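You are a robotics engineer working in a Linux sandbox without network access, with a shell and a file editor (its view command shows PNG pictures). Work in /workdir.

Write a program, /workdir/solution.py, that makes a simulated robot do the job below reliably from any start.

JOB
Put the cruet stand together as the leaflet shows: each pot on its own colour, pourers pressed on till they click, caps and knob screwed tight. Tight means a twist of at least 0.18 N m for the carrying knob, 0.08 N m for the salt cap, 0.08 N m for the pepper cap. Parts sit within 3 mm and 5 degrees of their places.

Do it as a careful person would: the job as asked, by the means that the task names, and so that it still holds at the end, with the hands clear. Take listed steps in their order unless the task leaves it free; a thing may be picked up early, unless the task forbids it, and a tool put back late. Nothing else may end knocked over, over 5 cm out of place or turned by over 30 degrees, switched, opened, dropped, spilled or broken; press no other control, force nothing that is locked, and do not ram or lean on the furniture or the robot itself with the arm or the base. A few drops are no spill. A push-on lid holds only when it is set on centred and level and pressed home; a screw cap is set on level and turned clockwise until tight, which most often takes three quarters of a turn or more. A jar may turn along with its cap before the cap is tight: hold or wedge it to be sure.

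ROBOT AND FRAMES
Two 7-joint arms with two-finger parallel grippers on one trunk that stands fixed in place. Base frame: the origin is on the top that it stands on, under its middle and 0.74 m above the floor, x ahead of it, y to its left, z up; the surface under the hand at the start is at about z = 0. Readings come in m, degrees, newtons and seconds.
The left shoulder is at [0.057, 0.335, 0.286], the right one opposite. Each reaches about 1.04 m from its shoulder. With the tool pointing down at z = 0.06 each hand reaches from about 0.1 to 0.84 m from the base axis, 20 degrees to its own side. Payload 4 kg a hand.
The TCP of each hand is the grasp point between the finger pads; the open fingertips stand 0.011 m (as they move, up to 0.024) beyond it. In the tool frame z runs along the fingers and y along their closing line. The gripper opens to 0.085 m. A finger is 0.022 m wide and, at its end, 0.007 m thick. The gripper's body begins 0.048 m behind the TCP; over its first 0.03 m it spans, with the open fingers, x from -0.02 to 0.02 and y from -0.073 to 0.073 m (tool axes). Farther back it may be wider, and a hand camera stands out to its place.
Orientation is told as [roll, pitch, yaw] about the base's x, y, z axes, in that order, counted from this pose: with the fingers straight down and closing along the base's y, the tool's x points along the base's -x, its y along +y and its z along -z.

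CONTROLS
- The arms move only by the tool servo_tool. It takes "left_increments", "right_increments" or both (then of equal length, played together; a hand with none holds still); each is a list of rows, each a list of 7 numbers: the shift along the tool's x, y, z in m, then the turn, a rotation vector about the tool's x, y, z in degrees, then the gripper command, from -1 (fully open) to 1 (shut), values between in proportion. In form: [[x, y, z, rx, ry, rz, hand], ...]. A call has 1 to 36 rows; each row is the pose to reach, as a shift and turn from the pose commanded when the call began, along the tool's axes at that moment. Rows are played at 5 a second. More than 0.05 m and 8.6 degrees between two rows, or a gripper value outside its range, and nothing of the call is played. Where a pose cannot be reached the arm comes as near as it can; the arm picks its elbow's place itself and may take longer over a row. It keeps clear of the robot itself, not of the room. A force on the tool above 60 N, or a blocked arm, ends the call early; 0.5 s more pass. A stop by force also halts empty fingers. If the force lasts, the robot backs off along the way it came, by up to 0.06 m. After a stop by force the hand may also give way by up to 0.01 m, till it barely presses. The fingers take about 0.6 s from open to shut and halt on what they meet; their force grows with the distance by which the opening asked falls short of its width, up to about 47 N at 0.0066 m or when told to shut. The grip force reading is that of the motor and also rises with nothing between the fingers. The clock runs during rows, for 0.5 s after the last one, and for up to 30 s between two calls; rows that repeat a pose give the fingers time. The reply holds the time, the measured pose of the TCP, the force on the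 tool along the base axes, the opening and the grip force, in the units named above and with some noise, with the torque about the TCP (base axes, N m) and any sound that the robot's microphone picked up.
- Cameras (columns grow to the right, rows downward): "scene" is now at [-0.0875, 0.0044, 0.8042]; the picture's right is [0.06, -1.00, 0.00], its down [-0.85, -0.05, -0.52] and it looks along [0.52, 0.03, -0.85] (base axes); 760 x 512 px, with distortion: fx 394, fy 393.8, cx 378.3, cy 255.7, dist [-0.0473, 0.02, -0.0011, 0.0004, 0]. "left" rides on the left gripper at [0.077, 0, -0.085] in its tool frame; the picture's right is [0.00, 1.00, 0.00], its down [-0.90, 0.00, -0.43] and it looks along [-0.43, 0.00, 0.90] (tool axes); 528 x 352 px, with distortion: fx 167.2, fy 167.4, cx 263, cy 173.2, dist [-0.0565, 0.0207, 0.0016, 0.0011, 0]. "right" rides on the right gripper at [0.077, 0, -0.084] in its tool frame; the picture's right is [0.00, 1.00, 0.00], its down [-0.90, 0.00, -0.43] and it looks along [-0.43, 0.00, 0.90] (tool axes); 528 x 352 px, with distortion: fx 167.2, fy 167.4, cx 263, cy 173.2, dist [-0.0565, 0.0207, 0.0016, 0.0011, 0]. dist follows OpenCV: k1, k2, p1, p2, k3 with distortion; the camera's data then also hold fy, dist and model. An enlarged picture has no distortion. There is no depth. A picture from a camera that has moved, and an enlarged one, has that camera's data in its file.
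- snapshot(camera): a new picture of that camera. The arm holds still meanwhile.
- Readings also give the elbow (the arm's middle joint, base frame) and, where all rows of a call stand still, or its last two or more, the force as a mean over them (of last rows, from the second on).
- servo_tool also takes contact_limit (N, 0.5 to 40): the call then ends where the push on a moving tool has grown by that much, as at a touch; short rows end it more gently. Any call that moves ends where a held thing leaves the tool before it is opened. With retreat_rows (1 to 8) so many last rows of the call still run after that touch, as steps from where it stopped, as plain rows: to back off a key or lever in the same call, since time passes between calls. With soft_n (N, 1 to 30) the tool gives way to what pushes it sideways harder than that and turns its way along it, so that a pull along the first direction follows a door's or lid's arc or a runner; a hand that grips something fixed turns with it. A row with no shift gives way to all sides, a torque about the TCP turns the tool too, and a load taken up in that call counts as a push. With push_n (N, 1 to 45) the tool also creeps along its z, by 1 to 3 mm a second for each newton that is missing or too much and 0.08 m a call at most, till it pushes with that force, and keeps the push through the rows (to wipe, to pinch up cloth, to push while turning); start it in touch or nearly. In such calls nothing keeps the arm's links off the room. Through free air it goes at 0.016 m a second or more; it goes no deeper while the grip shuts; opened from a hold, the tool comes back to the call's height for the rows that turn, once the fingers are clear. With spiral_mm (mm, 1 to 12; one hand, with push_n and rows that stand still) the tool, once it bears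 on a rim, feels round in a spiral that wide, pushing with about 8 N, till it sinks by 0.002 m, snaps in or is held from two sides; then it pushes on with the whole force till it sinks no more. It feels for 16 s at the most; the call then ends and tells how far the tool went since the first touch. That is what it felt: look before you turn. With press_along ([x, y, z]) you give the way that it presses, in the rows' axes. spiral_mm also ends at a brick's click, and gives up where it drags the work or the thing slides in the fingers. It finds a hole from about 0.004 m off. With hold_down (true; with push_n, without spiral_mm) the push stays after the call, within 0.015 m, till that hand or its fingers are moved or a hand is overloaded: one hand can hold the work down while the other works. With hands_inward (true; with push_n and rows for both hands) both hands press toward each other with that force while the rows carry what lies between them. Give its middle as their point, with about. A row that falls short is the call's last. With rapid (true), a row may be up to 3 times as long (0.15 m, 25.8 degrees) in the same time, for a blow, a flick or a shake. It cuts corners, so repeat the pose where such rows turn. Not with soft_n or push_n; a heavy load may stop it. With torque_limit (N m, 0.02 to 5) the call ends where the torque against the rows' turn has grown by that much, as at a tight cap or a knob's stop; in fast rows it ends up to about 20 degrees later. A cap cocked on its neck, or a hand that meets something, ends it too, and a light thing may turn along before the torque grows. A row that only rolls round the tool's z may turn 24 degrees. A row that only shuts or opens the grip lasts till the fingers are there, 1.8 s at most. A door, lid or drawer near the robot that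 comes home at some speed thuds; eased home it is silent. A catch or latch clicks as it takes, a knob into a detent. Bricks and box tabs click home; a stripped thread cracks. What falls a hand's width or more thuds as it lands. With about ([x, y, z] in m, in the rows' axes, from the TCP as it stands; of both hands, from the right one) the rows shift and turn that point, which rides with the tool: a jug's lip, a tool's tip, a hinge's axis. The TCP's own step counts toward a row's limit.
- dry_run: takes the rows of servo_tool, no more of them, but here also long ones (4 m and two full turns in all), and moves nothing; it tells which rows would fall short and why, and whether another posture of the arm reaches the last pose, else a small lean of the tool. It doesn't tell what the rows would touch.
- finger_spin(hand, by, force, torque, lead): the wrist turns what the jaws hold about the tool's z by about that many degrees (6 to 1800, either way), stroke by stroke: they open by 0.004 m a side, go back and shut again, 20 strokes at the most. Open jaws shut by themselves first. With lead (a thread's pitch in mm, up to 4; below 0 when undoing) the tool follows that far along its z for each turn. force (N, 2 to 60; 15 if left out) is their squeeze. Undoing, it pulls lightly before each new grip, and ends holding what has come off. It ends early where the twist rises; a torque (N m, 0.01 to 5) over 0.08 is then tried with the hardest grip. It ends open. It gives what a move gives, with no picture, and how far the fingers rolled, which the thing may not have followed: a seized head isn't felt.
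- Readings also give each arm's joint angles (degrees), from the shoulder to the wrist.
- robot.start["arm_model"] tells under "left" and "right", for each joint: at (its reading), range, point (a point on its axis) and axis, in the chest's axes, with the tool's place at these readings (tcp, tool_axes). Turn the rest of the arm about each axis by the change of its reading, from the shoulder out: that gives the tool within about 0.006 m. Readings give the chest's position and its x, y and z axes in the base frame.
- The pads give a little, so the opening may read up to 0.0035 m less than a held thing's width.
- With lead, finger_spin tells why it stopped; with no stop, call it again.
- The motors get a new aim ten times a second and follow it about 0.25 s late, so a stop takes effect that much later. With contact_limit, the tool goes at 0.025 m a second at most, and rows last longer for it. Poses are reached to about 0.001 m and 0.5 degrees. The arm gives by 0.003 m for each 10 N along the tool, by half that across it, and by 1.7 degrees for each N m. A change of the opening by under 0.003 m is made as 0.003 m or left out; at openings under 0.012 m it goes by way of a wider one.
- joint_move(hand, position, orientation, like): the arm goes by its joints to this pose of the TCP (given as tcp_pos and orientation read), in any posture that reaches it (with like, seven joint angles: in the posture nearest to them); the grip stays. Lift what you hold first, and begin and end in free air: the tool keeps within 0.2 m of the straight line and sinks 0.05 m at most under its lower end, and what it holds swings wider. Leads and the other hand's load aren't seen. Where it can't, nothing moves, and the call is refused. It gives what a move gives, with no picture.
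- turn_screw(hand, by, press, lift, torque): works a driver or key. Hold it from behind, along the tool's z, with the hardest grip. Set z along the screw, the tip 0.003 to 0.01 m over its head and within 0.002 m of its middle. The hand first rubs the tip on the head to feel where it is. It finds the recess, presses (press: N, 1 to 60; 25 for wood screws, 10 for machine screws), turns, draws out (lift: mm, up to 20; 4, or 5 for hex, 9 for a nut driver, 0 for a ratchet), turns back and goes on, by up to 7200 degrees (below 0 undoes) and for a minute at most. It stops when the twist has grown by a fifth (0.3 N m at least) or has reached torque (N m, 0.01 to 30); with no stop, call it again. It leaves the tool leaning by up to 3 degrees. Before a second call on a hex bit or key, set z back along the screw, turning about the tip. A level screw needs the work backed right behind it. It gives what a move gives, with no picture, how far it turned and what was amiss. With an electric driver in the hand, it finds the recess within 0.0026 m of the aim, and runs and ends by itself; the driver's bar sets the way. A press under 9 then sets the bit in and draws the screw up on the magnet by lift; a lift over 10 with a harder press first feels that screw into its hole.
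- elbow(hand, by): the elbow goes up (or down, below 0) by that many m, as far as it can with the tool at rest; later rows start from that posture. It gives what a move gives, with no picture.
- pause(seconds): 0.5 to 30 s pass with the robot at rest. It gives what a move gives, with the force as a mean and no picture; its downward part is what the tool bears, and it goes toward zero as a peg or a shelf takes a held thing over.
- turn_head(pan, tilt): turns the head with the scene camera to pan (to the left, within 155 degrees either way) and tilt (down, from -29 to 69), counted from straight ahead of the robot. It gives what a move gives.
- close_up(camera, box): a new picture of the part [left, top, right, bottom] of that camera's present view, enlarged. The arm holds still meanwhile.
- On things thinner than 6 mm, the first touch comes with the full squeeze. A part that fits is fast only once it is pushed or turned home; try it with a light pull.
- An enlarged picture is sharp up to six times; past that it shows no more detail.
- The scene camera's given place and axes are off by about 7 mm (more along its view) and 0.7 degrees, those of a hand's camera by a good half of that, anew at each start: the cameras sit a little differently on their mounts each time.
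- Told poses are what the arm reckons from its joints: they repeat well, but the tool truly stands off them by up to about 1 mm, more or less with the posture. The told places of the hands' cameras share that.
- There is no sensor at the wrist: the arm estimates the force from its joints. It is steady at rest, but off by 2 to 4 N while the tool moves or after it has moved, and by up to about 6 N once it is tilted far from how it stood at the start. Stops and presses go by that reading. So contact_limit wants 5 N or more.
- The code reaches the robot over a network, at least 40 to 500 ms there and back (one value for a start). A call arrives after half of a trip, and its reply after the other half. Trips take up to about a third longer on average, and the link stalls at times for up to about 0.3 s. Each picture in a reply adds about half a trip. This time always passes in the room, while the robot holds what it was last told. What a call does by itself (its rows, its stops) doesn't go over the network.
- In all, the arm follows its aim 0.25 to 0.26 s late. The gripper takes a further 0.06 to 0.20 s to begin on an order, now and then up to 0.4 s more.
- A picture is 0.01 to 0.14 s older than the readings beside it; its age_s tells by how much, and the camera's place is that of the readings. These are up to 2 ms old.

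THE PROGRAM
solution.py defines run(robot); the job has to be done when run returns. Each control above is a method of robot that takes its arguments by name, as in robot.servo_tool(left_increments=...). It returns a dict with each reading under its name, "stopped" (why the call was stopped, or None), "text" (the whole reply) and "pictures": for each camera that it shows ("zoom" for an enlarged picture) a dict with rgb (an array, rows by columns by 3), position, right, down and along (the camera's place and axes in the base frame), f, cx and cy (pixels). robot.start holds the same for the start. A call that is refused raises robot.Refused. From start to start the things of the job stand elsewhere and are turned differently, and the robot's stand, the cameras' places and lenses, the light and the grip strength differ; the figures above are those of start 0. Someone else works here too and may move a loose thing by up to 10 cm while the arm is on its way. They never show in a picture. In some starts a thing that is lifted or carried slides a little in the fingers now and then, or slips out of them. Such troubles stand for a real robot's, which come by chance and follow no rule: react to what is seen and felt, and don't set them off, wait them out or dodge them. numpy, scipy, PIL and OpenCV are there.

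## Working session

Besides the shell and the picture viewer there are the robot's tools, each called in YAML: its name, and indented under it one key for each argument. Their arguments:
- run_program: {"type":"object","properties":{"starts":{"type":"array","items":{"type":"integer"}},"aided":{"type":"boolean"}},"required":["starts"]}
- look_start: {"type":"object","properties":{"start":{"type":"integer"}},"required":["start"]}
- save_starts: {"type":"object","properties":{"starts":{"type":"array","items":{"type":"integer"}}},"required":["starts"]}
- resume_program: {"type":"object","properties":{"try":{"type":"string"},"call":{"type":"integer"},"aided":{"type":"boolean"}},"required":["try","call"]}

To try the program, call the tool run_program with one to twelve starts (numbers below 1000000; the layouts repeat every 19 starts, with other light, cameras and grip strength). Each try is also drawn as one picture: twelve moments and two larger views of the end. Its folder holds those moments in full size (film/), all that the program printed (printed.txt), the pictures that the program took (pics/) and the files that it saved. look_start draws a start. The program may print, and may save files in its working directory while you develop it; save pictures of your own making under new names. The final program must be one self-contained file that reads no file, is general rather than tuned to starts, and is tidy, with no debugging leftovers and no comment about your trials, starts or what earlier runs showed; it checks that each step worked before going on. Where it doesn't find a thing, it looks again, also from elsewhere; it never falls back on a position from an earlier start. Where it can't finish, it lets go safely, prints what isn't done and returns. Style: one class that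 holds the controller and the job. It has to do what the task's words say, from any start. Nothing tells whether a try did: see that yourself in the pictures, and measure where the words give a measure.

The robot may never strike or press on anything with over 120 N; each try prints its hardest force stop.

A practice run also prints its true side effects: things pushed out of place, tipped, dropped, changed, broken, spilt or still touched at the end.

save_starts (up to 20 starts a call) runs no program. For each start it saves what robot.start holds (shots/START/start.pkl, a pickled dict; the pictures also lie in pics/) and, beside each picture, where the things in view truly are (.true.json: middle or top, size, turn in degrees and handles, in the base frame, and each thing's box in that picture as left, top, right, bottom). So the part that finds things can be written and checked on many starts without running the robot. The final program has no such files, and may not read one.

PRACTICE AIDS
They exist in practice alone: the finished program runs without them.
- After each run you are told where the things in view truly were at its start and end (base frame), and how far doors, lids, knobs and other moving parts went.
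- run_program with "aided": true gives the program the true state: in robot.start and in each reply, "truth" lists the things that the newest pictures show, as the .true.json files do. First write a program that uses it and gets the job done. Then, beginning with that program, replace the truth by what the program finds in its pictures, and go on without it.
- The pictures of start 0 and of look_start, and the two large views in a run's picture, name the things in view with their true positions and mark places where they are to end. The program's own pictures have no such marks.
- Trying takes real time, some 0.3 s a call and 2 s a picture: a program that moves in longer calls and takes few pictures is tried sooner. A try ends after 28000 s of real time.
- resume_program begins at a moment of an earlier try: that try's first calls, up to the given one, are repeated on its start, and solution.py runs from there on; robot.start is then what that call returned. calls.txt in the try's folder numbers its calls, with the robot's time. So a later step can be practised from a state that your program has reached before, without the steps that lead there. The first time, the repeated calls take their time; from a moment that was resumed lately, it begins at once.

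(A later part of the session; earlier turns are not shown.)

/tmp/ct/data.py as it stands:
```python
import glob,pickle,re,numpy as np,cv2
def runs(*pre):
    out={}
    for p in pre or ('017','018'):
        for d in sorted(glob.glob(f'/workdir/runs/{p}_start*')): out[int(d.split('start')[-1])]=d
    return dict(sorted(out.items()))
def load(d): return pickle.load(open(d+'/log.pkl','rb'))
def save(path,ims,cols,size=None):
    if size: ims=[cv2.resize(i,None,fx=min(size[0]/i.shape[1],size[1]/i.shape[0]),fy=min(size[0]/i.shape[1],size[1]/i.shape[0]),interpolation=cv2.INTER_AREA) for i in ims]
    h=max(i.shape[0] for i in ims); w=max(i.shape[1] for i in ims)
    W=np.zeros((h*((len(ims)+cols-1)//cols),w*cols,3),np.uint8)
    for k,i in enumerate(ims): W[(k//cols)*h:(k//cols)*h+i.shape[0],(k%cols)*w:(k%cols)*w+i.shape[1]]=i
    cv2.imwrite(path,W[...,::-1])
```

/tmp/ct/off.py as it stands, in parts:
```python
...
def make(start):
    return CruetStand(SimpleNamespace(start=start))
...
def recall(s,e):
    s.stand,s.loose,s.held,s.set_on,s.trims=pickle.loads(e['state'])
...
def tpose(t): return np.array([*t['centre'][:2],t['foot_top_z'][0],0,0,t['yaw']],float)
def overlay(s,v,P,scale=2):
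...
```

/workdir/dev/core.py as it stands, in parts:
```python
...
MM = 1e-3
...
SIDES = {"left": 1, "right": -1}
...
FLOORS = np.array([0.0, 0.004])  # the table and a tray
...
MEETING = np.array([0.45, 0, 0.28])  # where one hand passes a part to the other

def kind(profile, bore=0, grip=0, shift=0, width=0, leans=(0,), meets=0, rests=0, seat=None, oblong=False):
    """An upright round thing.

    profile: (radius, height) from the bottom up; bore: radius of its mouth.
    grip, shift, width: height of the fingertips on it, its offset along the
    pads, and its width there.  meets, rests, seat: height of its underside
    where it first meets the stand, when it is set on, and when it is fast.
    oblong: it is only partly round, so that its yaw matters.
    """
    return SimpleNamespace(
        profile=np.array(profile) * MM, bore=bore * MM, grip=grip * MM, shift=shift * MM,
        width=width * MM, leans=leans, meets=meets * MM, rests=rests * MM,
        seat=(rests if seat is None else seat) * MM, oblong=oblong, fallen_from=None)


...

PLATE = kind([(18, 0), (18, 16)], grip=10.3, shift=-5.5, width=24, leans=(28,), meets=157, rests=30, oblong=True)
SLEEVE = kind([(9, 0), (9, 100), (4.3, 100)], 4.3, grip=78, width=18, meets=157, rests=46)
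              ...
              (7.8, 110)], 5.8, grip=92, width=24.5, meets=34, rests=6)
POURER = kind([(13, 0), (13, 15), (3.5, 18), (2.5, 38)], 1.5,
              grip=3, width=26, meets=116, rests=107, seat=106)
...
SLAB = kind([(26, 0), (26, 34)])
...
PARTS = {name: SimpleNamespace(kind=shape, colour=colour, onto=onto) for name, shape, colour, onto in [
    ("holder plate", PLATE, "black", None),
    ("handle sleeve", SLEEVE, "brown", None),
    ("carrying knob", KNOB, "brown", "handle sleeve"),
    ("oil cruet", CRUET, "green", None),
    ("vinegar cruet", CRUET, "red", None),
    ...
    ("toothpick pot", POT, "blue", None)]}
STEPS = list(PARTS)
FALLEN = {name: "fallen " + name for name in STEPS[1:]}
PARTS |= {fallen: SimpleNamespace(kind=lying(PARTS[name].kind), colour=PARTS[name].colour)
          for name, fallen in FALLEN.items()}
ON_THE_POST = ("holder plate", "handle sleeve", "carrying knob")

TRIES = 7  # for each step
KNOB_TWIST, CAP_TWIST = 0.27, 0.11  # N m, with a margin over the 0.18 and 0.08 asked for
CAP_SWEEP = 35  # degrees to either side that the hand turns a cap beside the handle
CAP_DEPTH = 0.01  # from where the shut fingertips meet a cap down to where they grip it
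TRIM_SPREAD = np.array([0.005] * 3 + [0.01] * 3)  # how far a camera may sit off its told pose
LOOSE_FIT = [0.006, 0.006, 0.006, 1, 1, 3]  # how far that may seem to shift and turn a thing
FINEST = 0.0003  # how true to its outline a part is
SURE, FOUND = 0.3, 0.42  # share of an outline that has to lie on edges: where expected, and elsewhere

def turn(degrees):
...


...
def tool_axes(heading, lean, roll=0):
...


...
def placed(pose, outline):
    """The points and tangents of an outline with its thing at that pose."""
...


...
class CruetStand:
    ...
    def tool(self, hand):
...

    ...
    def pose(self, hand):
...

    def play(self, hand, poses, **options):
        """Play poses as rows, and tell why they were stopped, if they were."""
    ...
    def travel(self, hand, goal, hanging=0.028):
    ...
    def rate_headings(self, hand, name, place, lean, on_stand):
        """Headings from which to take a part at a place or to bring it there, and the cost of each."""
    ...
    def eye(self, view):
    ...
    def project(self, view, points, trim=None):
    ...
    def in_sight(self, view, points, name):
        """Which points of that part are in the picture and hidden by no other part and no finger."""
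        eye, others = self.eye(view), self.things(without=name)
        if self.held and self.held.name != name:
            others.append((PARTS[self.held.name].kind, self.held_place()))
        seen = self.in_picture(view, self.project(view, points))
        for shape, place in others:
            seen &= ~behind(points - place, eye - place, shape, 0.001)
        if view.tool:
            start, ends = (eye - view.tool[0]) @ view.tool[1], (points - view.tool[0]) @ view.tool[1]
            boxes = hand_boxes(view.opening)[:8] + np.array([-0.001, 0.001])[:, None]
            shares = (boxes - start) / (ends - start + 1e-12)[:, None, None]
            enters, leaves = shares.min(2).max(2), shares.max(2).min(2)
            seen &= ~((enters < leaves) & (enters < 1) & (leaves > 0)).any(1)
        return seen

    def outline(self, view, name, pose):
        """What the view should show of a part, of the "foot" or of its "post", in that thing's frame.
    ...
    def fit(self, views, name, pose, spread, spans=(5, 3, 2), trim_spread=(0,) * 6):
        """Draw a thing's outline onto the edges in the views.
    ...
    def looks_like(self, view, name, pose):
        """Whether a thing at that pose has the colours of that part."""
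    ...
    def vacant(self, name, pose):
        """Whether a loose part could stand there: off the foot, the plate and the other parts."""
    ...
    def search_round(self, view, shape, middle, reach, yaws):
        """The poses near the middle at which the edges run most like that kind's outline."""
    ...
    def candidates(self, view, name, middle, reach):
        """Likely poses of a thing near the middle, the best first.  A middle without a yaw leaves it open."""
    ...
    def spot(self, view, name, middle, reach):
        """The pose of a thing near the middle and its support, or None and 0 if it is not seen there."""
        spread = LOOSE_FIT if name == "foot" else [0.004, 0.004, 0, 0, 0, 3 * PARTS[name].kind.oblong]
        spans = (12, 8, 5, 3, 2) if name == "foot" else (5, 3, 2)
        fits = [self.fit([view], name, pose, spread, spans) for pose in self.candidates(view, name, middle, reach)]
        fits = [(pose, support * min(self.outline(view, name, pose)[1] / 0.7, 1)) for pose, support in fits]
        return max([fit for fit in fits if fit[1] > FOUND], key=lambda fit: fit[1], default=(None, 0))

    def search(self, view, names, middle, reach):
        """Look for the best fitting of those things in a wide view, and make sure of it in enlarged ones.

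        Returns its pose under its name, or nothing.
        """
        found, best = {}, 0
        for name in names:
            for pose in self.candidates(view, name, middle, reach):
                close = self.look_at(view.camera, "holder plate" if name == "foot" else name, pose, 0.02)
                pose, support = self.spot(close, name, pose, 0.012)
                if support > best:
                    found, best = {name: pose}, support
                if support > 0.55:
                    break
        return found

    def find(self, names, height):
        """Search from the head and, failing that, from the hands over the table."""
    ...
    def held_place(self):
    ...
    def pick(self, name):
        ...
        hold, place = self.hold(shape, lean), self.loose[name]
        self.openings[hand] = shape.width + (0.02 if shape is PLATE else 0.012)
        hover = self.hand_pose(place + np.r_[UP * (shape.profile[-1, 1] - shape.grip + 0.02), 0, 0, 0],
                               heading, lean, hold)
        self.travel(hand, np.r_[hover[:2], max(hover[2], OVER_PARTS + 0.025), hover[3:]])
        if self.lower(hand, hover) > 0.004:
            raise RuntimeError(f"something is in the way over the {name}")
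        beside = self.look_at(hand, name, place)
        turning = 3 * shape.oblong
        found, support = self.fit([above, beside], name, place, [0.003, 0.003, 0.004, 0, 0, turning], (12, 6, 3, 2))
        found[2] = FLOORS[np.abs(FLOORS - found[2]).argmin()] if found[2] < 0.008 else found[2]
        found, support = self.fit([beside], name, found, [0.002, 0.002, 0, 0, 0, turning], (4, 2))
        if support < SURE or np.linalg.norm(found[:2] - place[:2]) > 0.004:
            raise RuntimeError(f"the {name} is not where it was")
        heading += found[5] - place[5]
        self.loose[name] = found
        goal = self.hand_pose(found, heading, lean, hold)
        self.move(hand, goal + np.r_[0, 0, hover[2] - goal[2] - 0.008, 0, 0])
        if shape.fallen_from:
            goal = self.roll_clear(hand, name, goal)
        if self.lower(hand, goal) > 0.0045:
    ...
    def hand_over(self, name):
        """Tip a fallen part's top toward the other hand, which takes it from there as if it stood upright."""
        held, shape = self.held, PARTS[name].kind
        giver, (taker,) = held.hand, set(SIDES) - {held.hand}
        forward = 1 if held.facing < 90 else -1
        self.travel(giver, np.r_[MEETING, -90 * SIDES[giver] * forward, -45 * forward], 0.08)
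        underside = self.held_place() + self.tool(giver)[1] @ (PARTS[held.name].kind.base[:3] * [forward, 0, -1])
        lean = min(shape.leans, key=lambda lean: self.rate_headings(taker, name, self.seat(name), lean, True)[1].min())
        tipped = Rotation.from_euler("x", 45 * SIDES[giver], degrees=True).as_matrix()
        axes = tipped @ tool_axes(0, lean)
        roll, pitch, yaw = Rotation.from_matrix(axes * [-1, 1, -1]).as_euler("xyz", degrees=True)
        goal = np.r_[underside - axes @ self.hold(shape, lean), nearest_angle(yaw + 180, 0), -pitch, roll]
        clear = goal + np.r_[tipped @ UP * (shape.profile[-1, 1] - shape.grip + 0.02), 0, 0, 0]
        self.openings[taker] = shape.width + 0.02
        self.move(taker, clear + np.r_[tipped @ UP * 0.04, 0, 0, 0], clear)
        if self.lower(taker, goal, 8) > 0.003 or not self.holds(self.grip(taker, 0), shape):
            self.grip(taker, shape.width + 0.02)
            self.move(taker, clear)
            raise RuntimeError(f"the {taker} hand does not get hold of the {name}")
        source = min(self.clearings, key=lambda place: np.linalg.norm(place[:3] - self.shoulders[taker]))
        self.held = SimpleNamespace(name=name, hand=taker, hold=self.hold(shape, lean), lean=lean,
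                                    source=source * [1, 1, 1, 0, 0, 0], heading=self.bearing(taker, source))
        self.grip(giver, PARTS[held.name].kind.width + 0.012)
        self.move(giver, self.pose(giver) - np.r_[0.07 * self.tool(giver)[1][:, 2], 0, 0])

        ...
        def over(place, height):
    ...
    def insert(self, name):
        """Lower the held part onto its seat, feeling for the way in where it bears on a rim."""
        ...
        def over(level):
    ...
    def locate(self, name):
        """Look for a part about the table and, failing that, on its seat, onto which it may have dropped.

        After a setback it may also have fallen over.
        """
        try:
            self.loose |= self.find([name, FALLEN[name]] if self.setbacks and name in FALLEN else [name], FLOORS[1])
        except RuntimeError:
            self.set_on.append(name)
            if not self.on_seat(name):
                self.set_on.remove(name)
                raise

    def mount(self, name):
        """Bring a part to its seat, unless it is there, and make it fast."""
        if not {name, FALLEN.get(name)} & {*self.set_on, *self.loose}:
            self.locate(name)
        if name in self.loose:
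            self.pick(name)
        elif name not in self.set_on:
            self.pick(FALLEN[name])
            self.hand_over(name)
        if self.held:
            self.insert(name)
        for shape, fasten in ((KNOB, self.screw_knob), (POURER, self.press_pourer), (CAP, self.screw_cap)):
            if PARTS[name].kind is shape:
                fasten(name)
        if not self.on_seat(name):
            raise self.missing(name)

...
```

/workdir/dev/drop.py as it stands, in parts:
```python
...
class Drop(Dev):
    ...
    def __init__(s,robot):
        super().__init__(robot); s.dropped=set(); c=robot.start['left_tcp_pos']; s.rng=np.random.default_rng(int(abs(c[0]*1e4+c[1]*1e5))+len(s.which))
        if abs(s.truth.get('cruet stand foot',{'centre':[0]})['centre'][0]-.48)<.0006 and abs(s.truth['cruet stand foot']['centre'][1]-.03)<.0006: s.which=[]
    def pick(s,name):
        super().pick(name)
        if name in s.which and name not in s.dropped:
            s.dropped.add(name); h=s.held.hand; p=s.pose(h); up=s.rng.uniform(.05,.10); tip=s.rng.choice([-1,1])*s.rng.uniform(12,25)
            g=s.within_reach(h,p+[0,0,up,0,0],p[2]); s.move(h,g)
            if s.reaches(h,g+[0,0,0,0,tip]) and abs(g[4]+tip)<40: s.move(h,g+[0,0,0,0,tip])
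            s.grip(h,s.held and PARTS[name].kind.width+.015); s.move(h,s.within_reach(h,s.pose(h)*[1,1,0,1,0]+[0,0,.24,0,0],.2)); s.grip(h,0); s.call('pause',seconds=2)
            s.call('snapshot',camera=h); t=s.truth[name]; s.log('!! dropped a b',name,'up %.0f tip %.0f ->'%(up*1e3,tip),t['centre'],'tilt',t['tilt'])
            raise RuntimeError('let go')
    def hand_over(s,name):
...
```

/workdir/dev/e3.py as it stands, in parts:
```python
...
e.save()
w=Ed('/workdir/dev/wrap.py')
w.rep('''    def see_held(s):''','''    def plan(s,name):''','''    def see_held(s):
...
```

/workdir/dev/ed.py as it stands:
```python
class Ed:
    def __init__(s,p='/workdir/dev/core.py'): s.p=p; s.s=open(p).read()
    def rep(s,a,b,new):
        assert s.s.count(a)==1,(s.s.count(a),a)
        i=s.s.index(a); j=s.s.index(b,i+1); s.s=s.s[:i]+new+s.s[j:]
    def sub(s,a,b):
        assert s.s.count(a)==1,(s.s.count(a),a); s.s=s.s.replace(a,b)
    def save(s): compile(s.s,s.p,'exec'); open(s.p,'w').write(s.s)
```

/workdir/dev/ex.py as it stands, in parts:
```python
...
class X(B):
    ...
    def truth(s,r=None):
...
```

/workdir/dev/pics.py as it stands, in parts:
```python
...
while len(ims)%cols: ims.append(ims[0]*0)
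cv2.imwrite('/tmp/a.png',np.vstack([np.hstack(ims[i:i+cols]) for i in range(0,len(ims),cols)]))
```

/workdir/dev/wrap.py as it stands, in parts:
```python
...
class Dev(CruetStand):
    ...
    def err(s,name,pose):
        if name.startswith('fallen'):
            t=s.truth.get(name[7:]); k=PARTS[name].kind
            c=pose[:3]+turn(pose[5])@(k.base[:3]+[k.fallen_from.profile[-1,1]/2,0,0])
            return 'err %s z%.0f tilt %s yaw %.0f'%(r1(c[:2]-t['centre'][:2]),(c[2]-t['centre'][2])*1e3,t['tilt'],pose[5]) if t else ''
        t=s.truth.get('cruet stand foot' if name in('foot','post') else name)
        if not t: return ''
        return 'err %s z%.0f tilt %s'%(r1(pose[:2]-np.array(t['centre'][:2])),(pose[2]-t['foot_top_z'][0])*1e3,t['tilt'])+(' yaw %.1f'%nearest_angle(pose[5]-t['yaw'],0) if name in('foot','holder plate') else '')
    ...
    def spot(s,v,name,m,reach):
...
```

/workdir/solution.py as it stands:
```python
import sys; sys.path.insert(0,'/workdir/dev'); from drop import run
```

View /workdir/runs/030_start103/film.png

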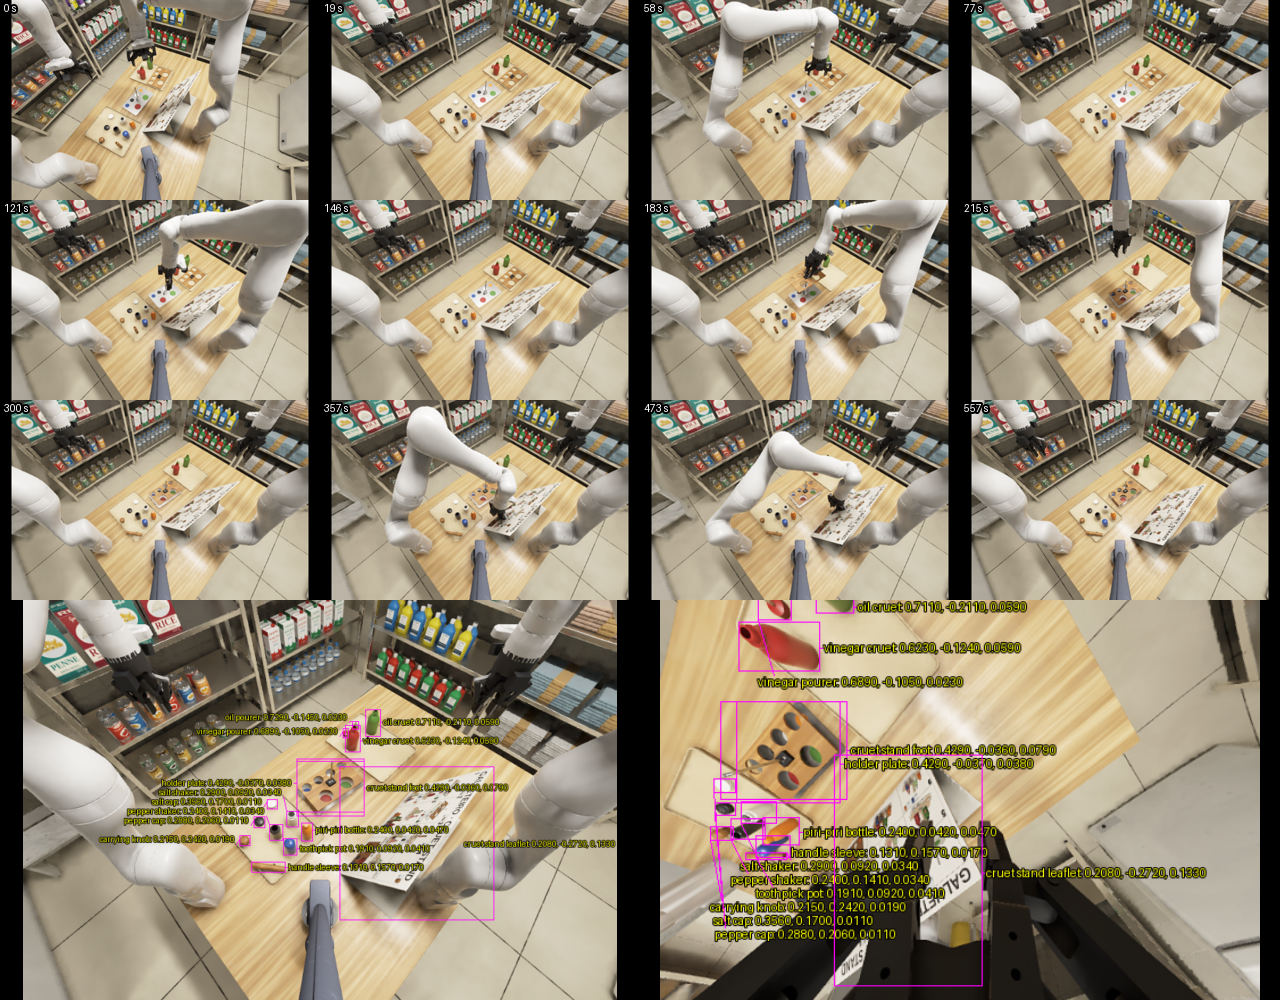

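```bash
cd /workdir/dev; cp core_029.py ../solution.py; python - <<'EOF'
from off import *
ims=[]
for d,ns in (('103',(120,121,128)),('102',(446,274,284))):
    L,start=load('/workdir/runs/030_start'+d); s=make(start)
    for n in ns:
        e=[e for e in L if e['n']>=n][0]; v=recall(s,e); im=v.rgb.copy(); cv2.putText(im,f"{d} {e['n']} {e['by']}",(4,16),0,.55,(255,0,255),2); ims.append(im)
save('/tmp/a.png',ims,3,(440,320))
EOF
grep -n "fallen\|dropped" ../runs/030_start102/dev.txt | grep -v plan | cut -c1-200 | head -40
```

```text
128:106 262 !! dropped a b handle sleeve up 61 tip -21 -> [0.36, 0.302, 0.02] tilt 81
133:110 267   spot search 110 fallen handle sleeve sup 0.67 err [4.9, 2.4] z-7 tilt 81 yaw 138
144:114 306   spot look_from_above 114 fallen handle sleeve sup 0.62 err [-0.5, -0.0] z-7 tilt 81 yaw 145
152:119 322   fit pick [114, 119] fallen handle sleeve sup 0.62 [360.8, 301.9, 12.5] moved [1.3, -0.0, 8.5] [0.0, 0.0, -0.2] err [0.8, -0.1] z1 tilt 81 yaw 144
153:119 322   fit pick [119] fallen handle sleeve sup 0.63 [360.8, 302.0, 12.5] moved [0.0, 0.1, 0.0] [0.0, 0.0, -0.0] err [0.8, -0.0] z1 tilt 81 yaw 144
211:164 419 !! dropped a b carrying knob up 62 tip -17 -> [0.539, 0.284, 0.019] tilt 0
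217:169 424   spot search 169 fallen carrying knob sup 0.64 err [-0.5, -0.5] z0 tilt 0 yaw 197
295:226 746 !! dropped a b oil cruet up 95 tip 24 -> [0.437, -0.313, 0.027] tilt 91
300:230 751   spot search 230 fallen oil cruet sup 0.65 err [-0.0, 0.8] z1 tilt 91 yaw 175
307:234 789   spot look_from_above 234 fallen oil cruet sup 0.00 
308:235 789   spot search 235 fallen oil cruet sup 0.45 err [0.8, -2.7] z1 tilt 91 yaw 174
309:236 789   spot search 236 fallen oil cruet sup 0.46 err [1.7, -2.7] z1 tilt 91 yaw 175
310:237 789   spot search 237 fallen oil cruet sup 0.00 
315:240 813   spot look_from_above 240 fallen oil cruet sup 0.42 err [2.3, -2.4] z1 tilt 91 yaw 175
321:243 824   fit pick [240, 243] fallen oil cruet sup 0.47 [459.9, -314.7, 0.9] moved [-1.3, 2.7, -3.1] [0.0, 0.0, 0.9] err [1.0, -0.1] z-2 tilt 91 yaw 176
322:243 824   fit pick [243] fallen oil cruet sup 0.43 [459.4, -314.7, 0.0] moved [-0.5, 0.0, 0.0] [0.0, 0.0, -0.1] err [0.4, -0.0] z-3 tilt 91 yaw 176
389:302 940 !! dropped a b vinegar cruet up 63 tip 21 -> [0.452, -0.272, 0.027] tilt 91
394:306 946   spot search 306 fallen vinegar cruet sup 0.65 err [0.7, 0.3] z1 tilt 91 yaw 192
400:310 983   spot look_from_above 310 fallen vinegar cruet sup 0.00 
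401:311 983   spot search 311 fallen vinegar cruet sup 0.48 err [2.6, -2.0] z1 tilt 91 yaw 192
402:312 983   spot search 312 fallen vinegar cruet sup 0.00 
403:313 983   spot search 313 fallen vinegar cruet sup 0.00 
407:316 1011   spot look_from_above 316 fallen vinegar cruet sup 0.47 err [2.7, -1.6] z1 tilt 91 yaw 191
413:319 1021   fit pick [316, 319] fallen vinegar cruet sup 0.40 [474.4, -268.9, 0.5] moved [-2.0, 0.4, -3.5] [0.0, 0.0, 0.2] err [0.8, -1.3] z-2 tilt 91 yaw 191
414:319 1021   fit pick [319] fallen vinegar cruet sup 0.58 [473.9, -269.0, 0.0] moved [-0.5, -0.0, 0.0] [0.0, 0.0, 0.0] err [0.3, -1.3] z-3 tilt 91 yaw 191
472:370 1124 !! dropped a b oil pourer up 60 tip 21 -> [0.526, -0.325, 0.017] tilt 90
478:375 1130   spot search 375 fallen oil pourer sup 0.58 err [2.6, 0.4] z0 tilt 90 yaw 188
482:378 1167   spot look_from_above 378 fallen oil pourer sup 0.45 err [1.9, -0.7] z0 tilt 90 yaw 188
488:381 1179   fit pick [378, 381] fallen oil pourer sup 0.43 [539.1, -323.6, 2.9] moved [-0.1, 0.5, -1.1] [0.0, 0.0, 0.4] err [1.8, -0.3] z-1 tilt 90 yaw 189
489:381 1179   fit pick [381] fallen oil pourer sup 0.44 [539.2, -323.7, 4.0] moved [0.1, -0.2, 0.0] [0.0, 0.0, -0.4] err [1.8, -0.3] z0 tilt 90 yaw 188
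556:442 1299 !! dropped a b vinegar pourer up 56 tip 22 -> [0.54, -0.248, 0.014] tilt 114
567:455 1383   spot search 455 fallen vinegar pourer sup 0.00 
568:456 1383   spot search 456 fallen vinegar pourer sup 0.00 
601:494 1577   spot search 494 fallen vinegar pourer sup 0.00 
602:495 1577   spot search 495 fallen vinegar pourer sup 0.00 
635:533 1769   spot search 533 fallen vinegar pourer sup 0.00 
636:534 1769   spot search 534 fallen vinegar pourer sup 0.00 
669:572 1965   spot search 572 fallen vinegar pourer sup 0.00 
670:573 1965   spot search 573 fallen vinegar pourer sup 0.00 
704:612 2170   spot search 612 fallen vinegar pourer sup 0.00 
```

View /tmp/a.png

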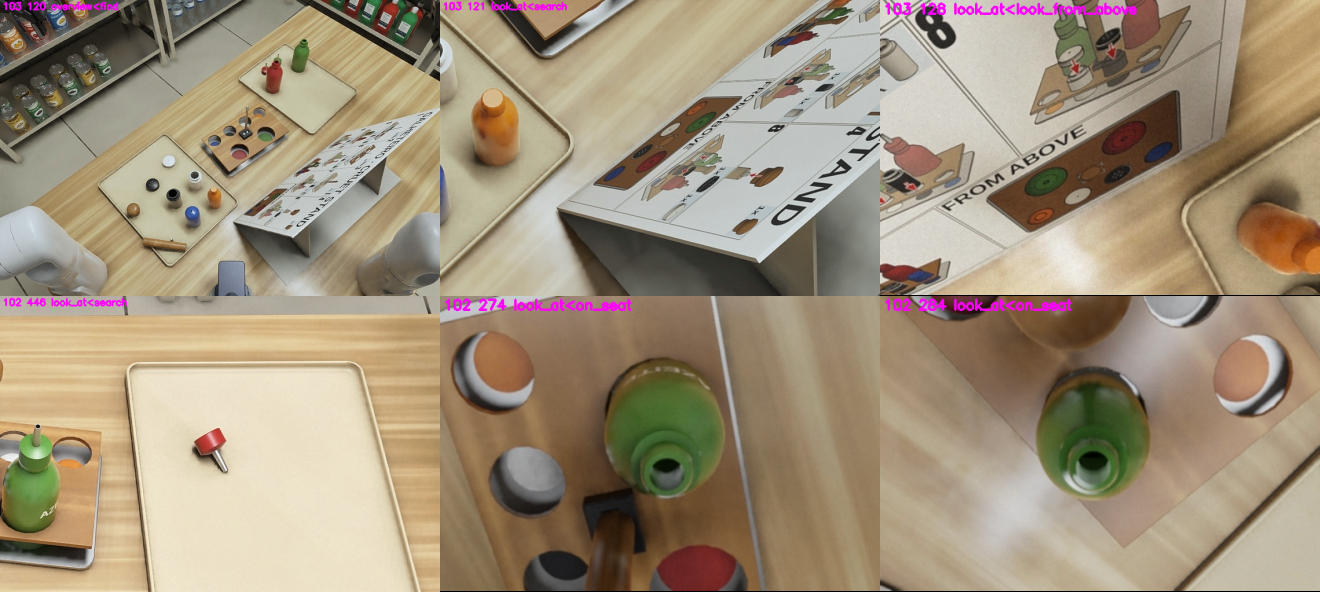

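```bash
cd /workdir/dev; cat > ov.py <<'EOF'
"""ov.py run n:name:x,y,z,pitch,yaw ... : overlay after a free fit"""
from off import *
import glob
def true_fallen(name,t,yaw):
    k=PARTS[name].kind; return np.r_[np.array(t['centre'])-turn(yaw)@(k.base[:3]+[k.fallen_from.profile[-1,1]/2,0,0]),0,0,yaw]
def crop(s,v,P,scale=2,m=25):
    im=overlay(s,v,P,scale); px=s.project(v,P)*scale; a=np.maximum(px.min(0)-m,0).astype(int); b=(px.max(0)+m).astype(int); return im[a[1]:b[1],a[0]:b[0]]
if __name__=='__main__':
    L,start=load(glob.glob('/workdir/runs/'+sys.argv[1]+'*')[0]); s=make(start); ims=[]
    for a in sys.argv[2:]:
        n,name,yaw=a.split(':'); name=[k for k in STEPS if name in k][0]; e=[e for e in L if e['n']==int(n)][0]; v=recall(s,e); t=e['truth'][name]
        if yaw: name=FALLEN[name]; p=true_fallen(name,t,float(yaw)); sp=[.003,.003,.002,0,4,3]
        else: p=tpose(t); sp=[.003,.003,0,0,0,0]
        q,sup=s.fit([v],name,p,sp,(10,6,3,2)); print(a,'%.2f'%sup,np.round((q-p)*[1e3,1e3,1e3,1,1,1],1),t['size'],t['tilt'])
        ims.append(crop(s,v,placed(q,s.outline(v,name,q)[0])[0]))
    k=len(ims); save('/tmp/a.png',ims,2 if k<=4 else 3,(600,420) if k<=4 else (440,400))
EOF
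python ov.py 030_start102 "240:oil cr:175" "243:oil cr:175" "319:vinegar cr:191" "378:oil po:188" "381:oil po:188" "274:oil cr:"
```

```text
240:oil cr:175 0.52 [ 1.1  0.  -3.5  0.  -0.9  0.8] [0.048, 0.048, 0.11] 91
243:oil cr:175 0.70 [-2.   0.1 -3.6  0.   0.6  0.3] [0.048, 0.048, 0.11] 91
319:vinegar cr:191 0.57 [ 0.6 -1.2 -2.3  0.   0.6  0.3] [0.048, 0.048, 0.11] 91
378:oil po:188 0.52 [ 3.1 -0.3 -1.7  0.   2.2  0.4] [0.026, 0.026, 0.038] 90
381:oil po:188 0.65 [ 0.5 -0.3 -1.6  0.   1.   0.4] [0.026, 0.026, 0.038] 90
274:oil cr: 0.44 [ 0.1 -0.2  0.   0.   0.   0. ] [0.048, 0.048, 0.11] 0
```

View /tmp/a.png

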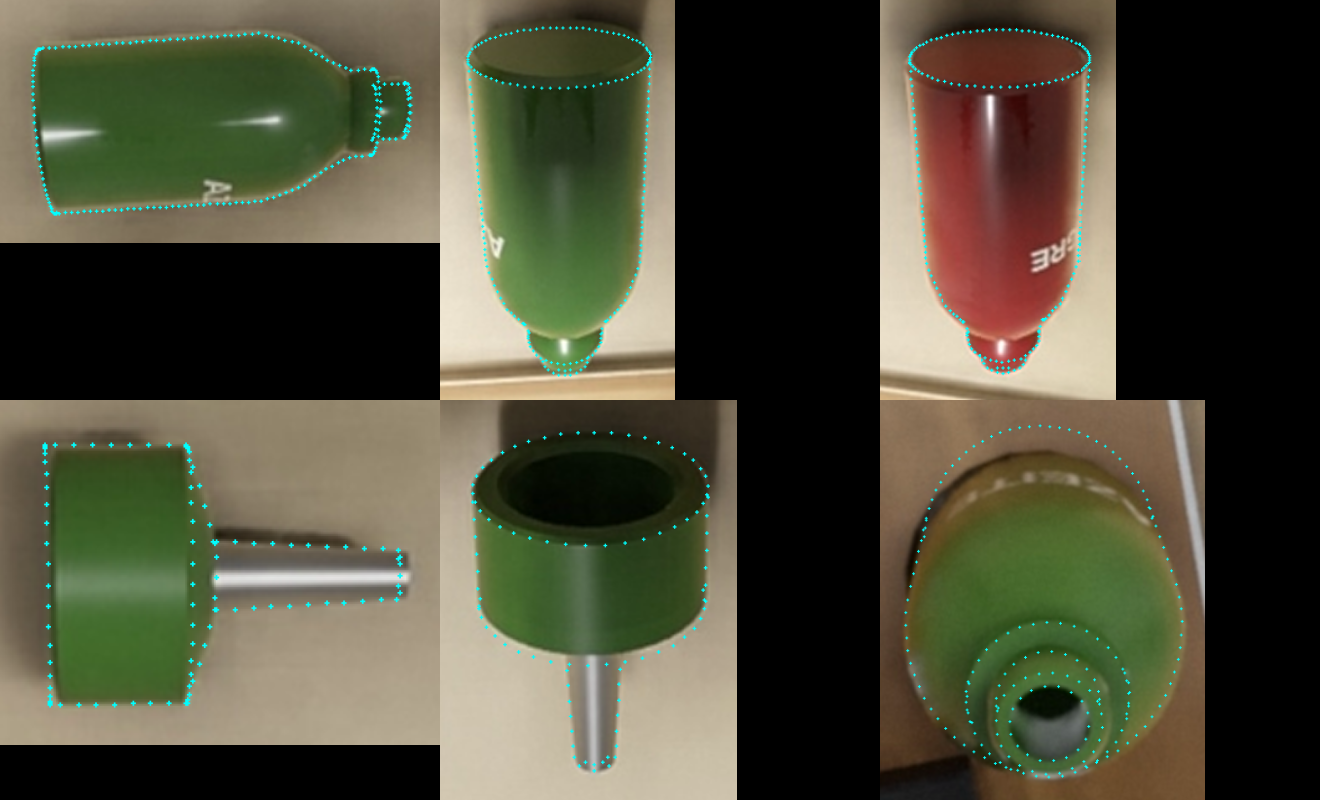

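```bash
cd /workdir/dev; python - <<'EOF'
from ov import *
L,start=load('/workdir/runs/030_start103'); s=make(start); name='fallen handle sleeve'
e=[e for e in L if e['n']==120][0]; v=recall(s,e); t=e['truth']['handle sleeve']; print(t)
shape=PARTS[name].kind
c=s.search_round(v,shape,np.r_[t['centre'][:2],.004],.03,np.arange(0,360,6.)); print(np.round(c,3))
ca=s.colour_at
def spy(view,pts):
    r=ca(view,pts); print('   ',r,cv2.cvtColor(r[None,None],cv2.COLOR_RGB2HSV)[0,0]); return r
s.colour_at=spy; print(s.looks_like(v,name,c[0]),s.vacant(name,c[0])); del s.colour_at
print(s.fit([v],name,c[0],[.004,.004,.003,0,4,3]))
c=s.search_round(v,shape,WORK_MIDDLE,WORK_REACH,np.arange(0,180,6.))
for p in c: print(np.round(p[[0,1,5]],3),s.looks_like(v,name,p),'%.2f'%s.fit([v],name,p,[.004,.004,.003,0,4,3])[1],end='; ')
EOF
```

```text
{'name': 'handle sleeve', 'centre': [0.131, 0.157, 0.017], 'size': [0.018, 0.018, 0.1], 'yaw': 172.0, 'tilt': 85, 'foot_top_z': [0.001, 0.033]}
[[1.26e-01 1.56e-01 4.00e-03 0.00e+00 0.00e+00 2.64e+02]
 [1.28e-01 1.42e-01 4.00e-03 0.00e+00 0.00e+00 2.58e+02]
 [1.62e-01 1.26e-01 4.00e-03 0.00e+00 0.00e+00 2.28e+02]]
    [100.284424  78.35439   47.456398] [ 35.09273    0.526782 100.284424]
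    [186.56119 173.17014 137.43732] [ 43.644142     0.26331237 186.56119   ]
True True
(array([1.25814900e-01, 1.56224328e-01, 3.98892066e-03, 0.00000000e+00,
       1.89743490e+00, 2.65315683e+02]), np.float64(0.6691654683872087))
[ 0.365  0.047 36.   ] False 0.74; [ 0.125  0.157 84.   ] True 0.67; [ 0.901  0.265 12.   ] False 0.64; [ 0.923 -0.393 42.   ] False 0.45; [ 0.891  0.221 12.   ] False 0.52; [ 0.891 -0.425 42.   ] False 0.45; [ 0.919  0.227 12.   ] False 0.68; [ 0.883 -0.433 42.   ] False 0.45; [ 0.925  0.271 12.   ] False 0.72; [ 0.909  0.225 12.   ] False 0.41; [ 0.909 -0.407 42.   ] False 0.45; [ 0.867 -0.449 42.   ] False 0.46; [  0.835   0.155 132.   ] False 0.52; [  0.529   0.459 138.   ] False 0.53; [ 0.859 -0.457 42.   ] False 0.43; [  0.149   0.287 132.   ] False 0.66; [ 2.37e-01 -8.10e-02  1.32e+02] True 0.64; [  0.521   0.445 132.   ] False 0.52; [ 0.823  0.225 12.   ] False 0.41; [  0.159   0.301 138.   ] True 0.65; [  0.169   0.321 138.   ] False 0.58; [ 0.519 -0.129 36.   ] False 0.59; [ 0.853  0.277 42.   ] False 0.57; [  0.861  -0.277 138.   ] False 0.61; [ 3.85e-01 -8.30e-02  1.26e+02] False 0.56; [  0.141   0.281 132.   ] False 0.59; [3.37e-01 2.70e-02 3.60e+01] False 0.58; [ 0.871  0.217 12.   ] False 0.43; [ 2.11e-01 -4.70e-02  1.26e+02] True 0.63; [ 3.71e-01 -6.70e-02  1.26e+02] False 0.52; 
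```

```bash
cd /workdir/dev; sed -n 132,143p ../runs/030_start103/dev.txt | cut -c1-170; python - <<'EOF'
from ov import *
L,start=load('/workdir/runs/030_start103'); s=make(start); name='fallen handle sleeve'
e=[e for e in L if e['n']==120][0]; v=recall(s,e); print(list(s.loose))
shape=PARTS[name].kind
c=s.search_round(v,shape,WORK_MIDDLE,WORK_REACH,np.arange(0,360,6.))
for p in c: print(np.round(p[[0,1]]*1e3).tolist(),p[5],s.looks_like(v,name,p),s.vacant(name,p),end='; ')
EOF
```

```text
114 258   . servo r 2  [141.9, 140.0, 239.2] [80.2, 0.1] F [0.9, 0.4, -0.5] Tz 0.17 w 0.0 J67 [71.1, -16.0] 
115 261   . pause r 0  [141.9, 140.0, 239.2] [80.2, 0.1] F [0.9, 0.5, -0.6] Tz 0.16 w 0.0 J67 [71.1, -16.0] 
116 261 !! dropped a b handle sleeve up 89 tip 19 -> [0.131, 0.157, 0.017] tilt 85
116 261 !! trouble handle sleeve let go
117 263   . servo r 2  [141.9, 140.0, 239.2] [80.2, 0.1] F [1.0, 0.5, -0.5] Tz 0.17 w 0.03 J67 [71.1, -16.0] 
117 263 == mount handle sleeve
118 268   . servo r 22  [357.1, -248.9, 361.4] [24.5, 0.2] F [0.7, 0.9, 0.1] Tz 0.36 w 0.03 J67 [83.7, 9.7] 
119 270   . servo r 9  [449.8, -419.6, 361.1] [-0.0, -0.3] F [1.8, 0.5, -0.3] Tz 0.33 w 0.03 J67 [84.6, 14.4] 
121 270   spot search 121 fallen handle sleeve sup 0.44 err [95.6, -238.5] z-4 tilt 85 yaw 306
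122 270   spot search 122 fallen handle sleeve sup 0.00 
123 270   spot search 123 fallen handle sleeve sup 0.00 
123 270  plan fallen handle sleeve left 0 -54
['carrying knob', 'oil cruet', 'vinegar cruet', 'vinegar pourer', 'salt shaker', 'pepper shaker', 'salt cap', 'pepper cap', 'piri-piri bottle', 'toothpick pot']
[365.0, 47.0] 36.0 False True; [837.0, 153.0] 312.0 False True; [237.0, -81.0] 312.0 True True; [125.0, 157.0] 84.0 True True; [149.0, 287.0] 312.0 False True; [901.0, 265.0] 12.0 False True; [923.0, -393.0] 42.0 False True; [379.0, -347.0] 306.0 False True; [891.0, 221.0] 12.0 False True; [891.0, -425.0] 42.0 False True; [919.0, 227.0] 12.0 False True; [161.0, 301.0] 312.0 True True; [883.0, -433.0] 42.0 False True; [175.0, 313.0] 312.0 False True; [925.0, 271.0] 12.0 False True; [909.0, 225.0] 12.0 False True; [905.0, -301.0] 318.0 False True; [909.0, -407.0] 42.0 False True; [867.0, -449.0] 42.0 False True; [529.0, 459.0] 138.0 False True; [385.0, -85.0] 306.0 False False; [687.0, -439.0] 312.0 False True; [859.0, -457.0] 42.0 False True; [889.0, 101.0] 312.0 False True; [537.0, -335.0] 318.0 True True; [549.0, -345.0] 318.0 True True; [875.0, 115.0] 318.0 False True; [819.0, 151.0] 312.0 False True; [521.0, 445.0] 132.0 False True; [861.0, -277.0] 318.0 False True; 
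```

```bash
cd /workdir/dev; python - <<'EOF'
from ed import Ed
e=Ed()
e.rep("def kind(profile","PLATE = kind(",'''def kind(profile, bore=0, grip=0, shift=0, width=0, leans=(0,), meets=0, rests=0, seat=None, play=(0, 0, 0, 0)):
    """An upright round thing.

    profile: (radius, height) from the bottom up; bore: radius of its mouth.
    grip, shift, width: height of the fingertips on it, its offset along the
    pads, and its width there.  meets, rests, seat: height of its underside
    where it first meets the stand, when it is set on, and when it is fast.
    play: how far its z, roll, pitch and yaw may be off when it has been found.
    """
    return SimpleNamespace(
        profile=np.array(profile) * MM, bore=bore * MM, grip=grip * MM, shift=shift * MM,
        width=width * MM, leans=leans, meets=meets * MM, rests=rests * MM,
        seat=(rests if seat is None else seat) * MM, play=np.array(play) * [MM, 1, 1, 1],
        oblong=play[3] > 0, fallen_from=None)


def tipped_over(shape, pitch):
    """That kind after its top has tipped toward x by that pitch, with its widest stretch over the origin."""
    (radii, heights), sin, cos = shape.profile.T / MM, np.sin(np.radians(pitch)), np.cos(np.radians(pitch))
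    radius, waist = radii.max(), heights[radii == radii.max()].mean()
    half, height = max(waist, heights[-1] - waist, radius), max(radii * sin - heights * cos)
    fallen = kind([(half, 0), (half, height + radius * sin)],
                  grip=height + waist * cos - 6, width=2 * radius, play=(3, 0, 4, 3))
    fallen.fallen_from, fallen.base = shape, np.array([-waist * sin * MM, 0, height * MM, 0, pitch, 0])
    return fallen


''')
e.sub("rests=30, oblong=True)","rests=30, play=(0, 0, 0, 3))")
e.sub("POURER = kind([(13, 0), (13, 15), (3.5, 18), (2.5, 38)]","POURER = kind([(13, 0), (13, 14.2), (3.5, 17), (2.5, 38)]")
e.rep('''STEPS = list(PARTS)''','''ON_THE_POST = (''','''STEPS = list(PARTS)

# Under further names: the ways in which a part may lie when it has fallen over.
FALLEN = {name: {} for name in STEPS}
for name in STEPS[1:]:
    shape = PARTS[name].kind
    for word, pitch in [("fallen", 90)] + [("nose-down", 114)] * (shape is POURER):
        FALLEN[name][f"{word} {name}"] = SimpleNamespace(kind=tipped_over(shape, pitch), colour=PARTS[name].colour)
    PARTS |= FALLEN[name]
''')
e.rep('''        spread = LOOSE_FIT if name == "foot"''','''    def search(self''','''        spread, spans, least = LOOSE_FIT, (12, 8, 5, 3, 2), FOUND
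        if name != "foot":
            spread = [0.004, 0.004, *PARTS[name].kind.play]
            spans, least = ((10, 6, 3, 2), FOUND_FALLEN) if PARTS[name].kind.fallen_from else ((5, 3, 2), FOUND)
        fits = [self.fit([view], name, pose, spread, spans) for pose in self.candidates(view, name, middle, reach)]
        fits = [(pose, support * min(self.outline(view, name, pose)[1] / 0.7, 1)) for pose, support in fits]
        return max([fit for fit in fits if fit[1] > least], key=lambda fit: fit[1], default=(None, 0))

''')
e.sub("SURE, FOUND = 0.3, 0.42  # share of an outline that has to lie on edges: where expected, and elsewhere",
"""# The share of an outline that has to lie on edges: where it is expected, elsewhere, and lying any way.
SURE, FOUND, FOUND_FALLEN = 0.3, 0.42, 0.48""")
e.sub("if support > 0.55:\n                    break","if support > 0.62:\n                    break")
e.rep('''        turning = 3 * shape.oblong''','''        if support < SURE or np.linalg.norm(found''','''        found, _ = self.fit([above, beside], name, place, [0.003, 0.003, 0.004, *shape.play[1:]], (12, 6, 3, 2))
        found[2] = FLOORS[np.abs(FLOORS - found[2]).argmin()] if found[2] < 0.008 else found[2]
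        found, support = self.fit([beside], name, found, [0.002, 0.002, 0, *shape.play[1:]], (4, 2))
''')
e.rep('''        forward = 1 if held.facing''','''        axes = tipped @''','''        base, forward = PARTS[held.name].kind.base, 1 if held.facing < 90 else -1
        slant = (base[4] + held.source[4]) / 2
        offset = (placed(held.source, base[None])[0][0] - held.source[:3]) @ tool_axes(held.heading, held.lean)
        self.travel(giver, np.r_[MEETING, -90 * SIDES[giver] * forward, held.lean - slant * forward], 0.08)
        underside = self.held_place() + self.tool(giver)[1] @ offset
        lean = min(shape.leans, key=lambda lean: self.rate_headings(taker, name, self.seat(name), lean, True)[1].min())
        tipped = Rotation.from_euler("x", slant * SIDES[giver], degrees=True).as_matrix()
''')
e.sub("self.find([name, FALLEN[name]] if self.setbacks and name in FALLEN else [name], FLOORS[1])","self.find([name, *FALLEN[name]] if self.setbacks else [name], FLOORS[1])")
e.rep('''        if not {name, FALLEN.get''','''        for shape, fasten in''','''        forms = {name, *FALLEN[name]}
        if name not in self.set_on and not forms & set(self.loose):
            self.locate(name)
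        for form in forms & set(self.loose):
            self.pick(form)
            if form != name:
                self.hand_over(name)
            self.insert(name)
''')
e.sub('''        for shape, place in others:
            seen &=''','''        if name in self.set_on[1:]:
            seen &= points[:, 2] > SLAB.profile[-1, 1]
        for shape, place in others:
            seen &=''')
e.sub("hidden by no other part and no finger","hidden neither by other parts nor by fingers")
e.save()
e=Ed('/workdir/dev/wrap.py')
e.rep("        if name.startswith('fallen')","            return 'err %s z%.0f tilt %s yaw %.0f'","""        if name in PARTS and PARTS[name].kind.fallen_from:
            t=s.truth.get(name.split(' ',1)[1]); k=PARTS[name].kind
            c=placed(pose,placed(k.base,np.array([[0,0,k.fallen_from.profile[-1,1]/2,0,0,0]]))[0].repeat(2,0).reshape(1,6))[0][0]
""")
e.sub("t['tilt'],pose[5]) if t","'%s/%.0f'%(t['tilt'],k.base[4]+pose[4]),pose[5]) if t")
e.save()
EOF
cat > re1.py <<'EOF'
"""re1.py run : redo the logged spots of fallen parts (and of the upright forms in the same views)"""
from off import *
import glob,re
for d in sorted(glob.glob('/workdir/runs/'+sys.argv[1]+'*')):
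    L,start=load(d); s=make(start); print(d)
    for n,name in [(int(a.split(':')[0]),a.split(':')[1]) for a in sys.argv[2:]]:
        e=[e for e in L if e['n']==n][0]; v=recall(s,e); name=[k for k in STEPS if name in k][0]
        for f in [name,*FALLEN[name]]: s.loose.pop(f,None)
        ray=v.axes@np.r_[(np.array(v.image.shape[1::-1])/2-v.centre)/v.f,1]; m=s.eye(v)+ray*(.02-s.eye(v)[2])/ray[2]; m[2]=.004; t=e['truth'][name]
        print(n,e['cam'],name,'off %.0f'%(np.linalg.norm(m[:2]-t['centre'][:2])*1e3),'tilt',t['tilt'],end=' | ')
        for f in [name,*FALLEN[name]]:
            p,sup=s.spot(v,f,m,.03); print('%s %.2f'%(f[:4],sup),'' if p is None else np.round(p[2:]*[1e3,1,1,1])[[0,2,3]],end=' | ')
        print()
EOF
python re1.py 030_start103 121:sleeve 122:sleeve 123:sleeve 128:sleeve 160:sleeve 186:sleeve 218:sleeve; python re1.py 030_start102 110:sleeve 114:sleeve 169:knob "230:oil cr" "234:oil cr" "240:oil cr" "310:vinegar cr" "375:oil po" "378:oil po" "446:vinegar po"
```

```text
/workdir/runs/030_start103
121 scene handle sleeve off 260 tilt 85 | hand 0.00  | fall 0.00  | 
122 scene handle sleeve off 11 tilt 85 | hand 0.00  | fall 0.78 [  7.   5. 263.] | 
123 scene handle sleeve off 149 tilt 85 | hand 0.00  | fall 0.00  | 
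128 left handle sleeve off 250 tilt 85 | hand 0.00  | fall 0.48 [  3.  -0. 129.] | 
160 left handle sleeve off 282 tilt 85 | hand 0.00  | fall 0.52 [  6.   1. 313.] | 
186 left handle sleeve off 428 tilt 85 | hand 0.00  | fall 0.49 [  4.  -1. 312.] | 
218 left handle sleeve off 282 tilt 85 | hand 0.00  | fall 0.54 [  4.  -1. 316.] | 
/workdir/runs/030_start102
110 scene handle sleeve off 8 tilt 81 | hand 0.00  | fall 0.72 [  5.   4. 136.] | 
114 left handle sleeve off 19 tilt 81 | hand 0.00  | fall 0.81 [  9.  -7. 144.] | 
169 scene carrying knob off 4 tilt 0 | carr 0.86 [4. 0. 0.] | fall 0.68 [  3.  -0. 192.] | 
230 scene oil cruet off 32 tilt 91 | oil  0.00  | fall 0.77 [  1.  -1. 175.] | 
234 right oil cruet off 47 tilt 91 | oil  0.00  | fall 0.55 [ -3.  -3. 176.] | 
240 right oil cruet off 50 tilt 91 | oil  0.00  | fall 0.60 [ -4.  -4. 176.] | 
310 right vinegar cruet off 41 tilt 91 | vine 0.00  | fall 0.69 [ -4.  -4. 192.] | 
375 scene oil pourer off 13 tilt 90 | oil  0.00  | fall 0.78 [  3.  -1. 188.] | nose 0.00  | 
378 right oil pourer off 15 tilt 90 | oil  0.00  | fall 0.48 [  6.   2. 189.] | nose 0.00  | 
446 scene vinegar pourer off 14 tilt 114 | vine 0.00  | fall 0.00  | nose 0.70 [  3.  -1. 211.] | 
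```

```bash
cd /workdir/dev; python - <<'EOF'
from ed import Ed
e=Ed()
e.rep('''        spread, spans, least = LOOSE_FIT''','''        fits = [self.fit([view], name, pose, spread, spans)''','''        spread = LOOSE_FIT if name == "foot" else [0.004, 0.004, *PARTS[name].kind.play]
        spans = (12, 8, 5, 3, 2) if spread[2] else (5, 3, 2)
''')
e.sub("if fit[1] > least]","if fit[1] > FOUND]")
e.sub("0.3, 0.42, 0.48","0.3, 0.42, 0.6")
e.sub('''                if support > best:
                    found, best = {name: pose}, support
                if support > 0.62:
''','''                if support > max(best, 0 if name in ("foot", *STEPS) else FOUND_FALLEN):
                    found, best = {name: pose}, support
                if support > FOUND_FALLEN:
''')
e.save()
e=Ed('/workdir/dev/drop.py')
e.rep("        if abs(s.truth.get","    def pick(","")
e.save()
EOF
echo "import sys; sys.path.insert(0,'/workdir/dev'); from drop import run" > ../solution.py; python -c "import drop"
```

```text
(no output)
```

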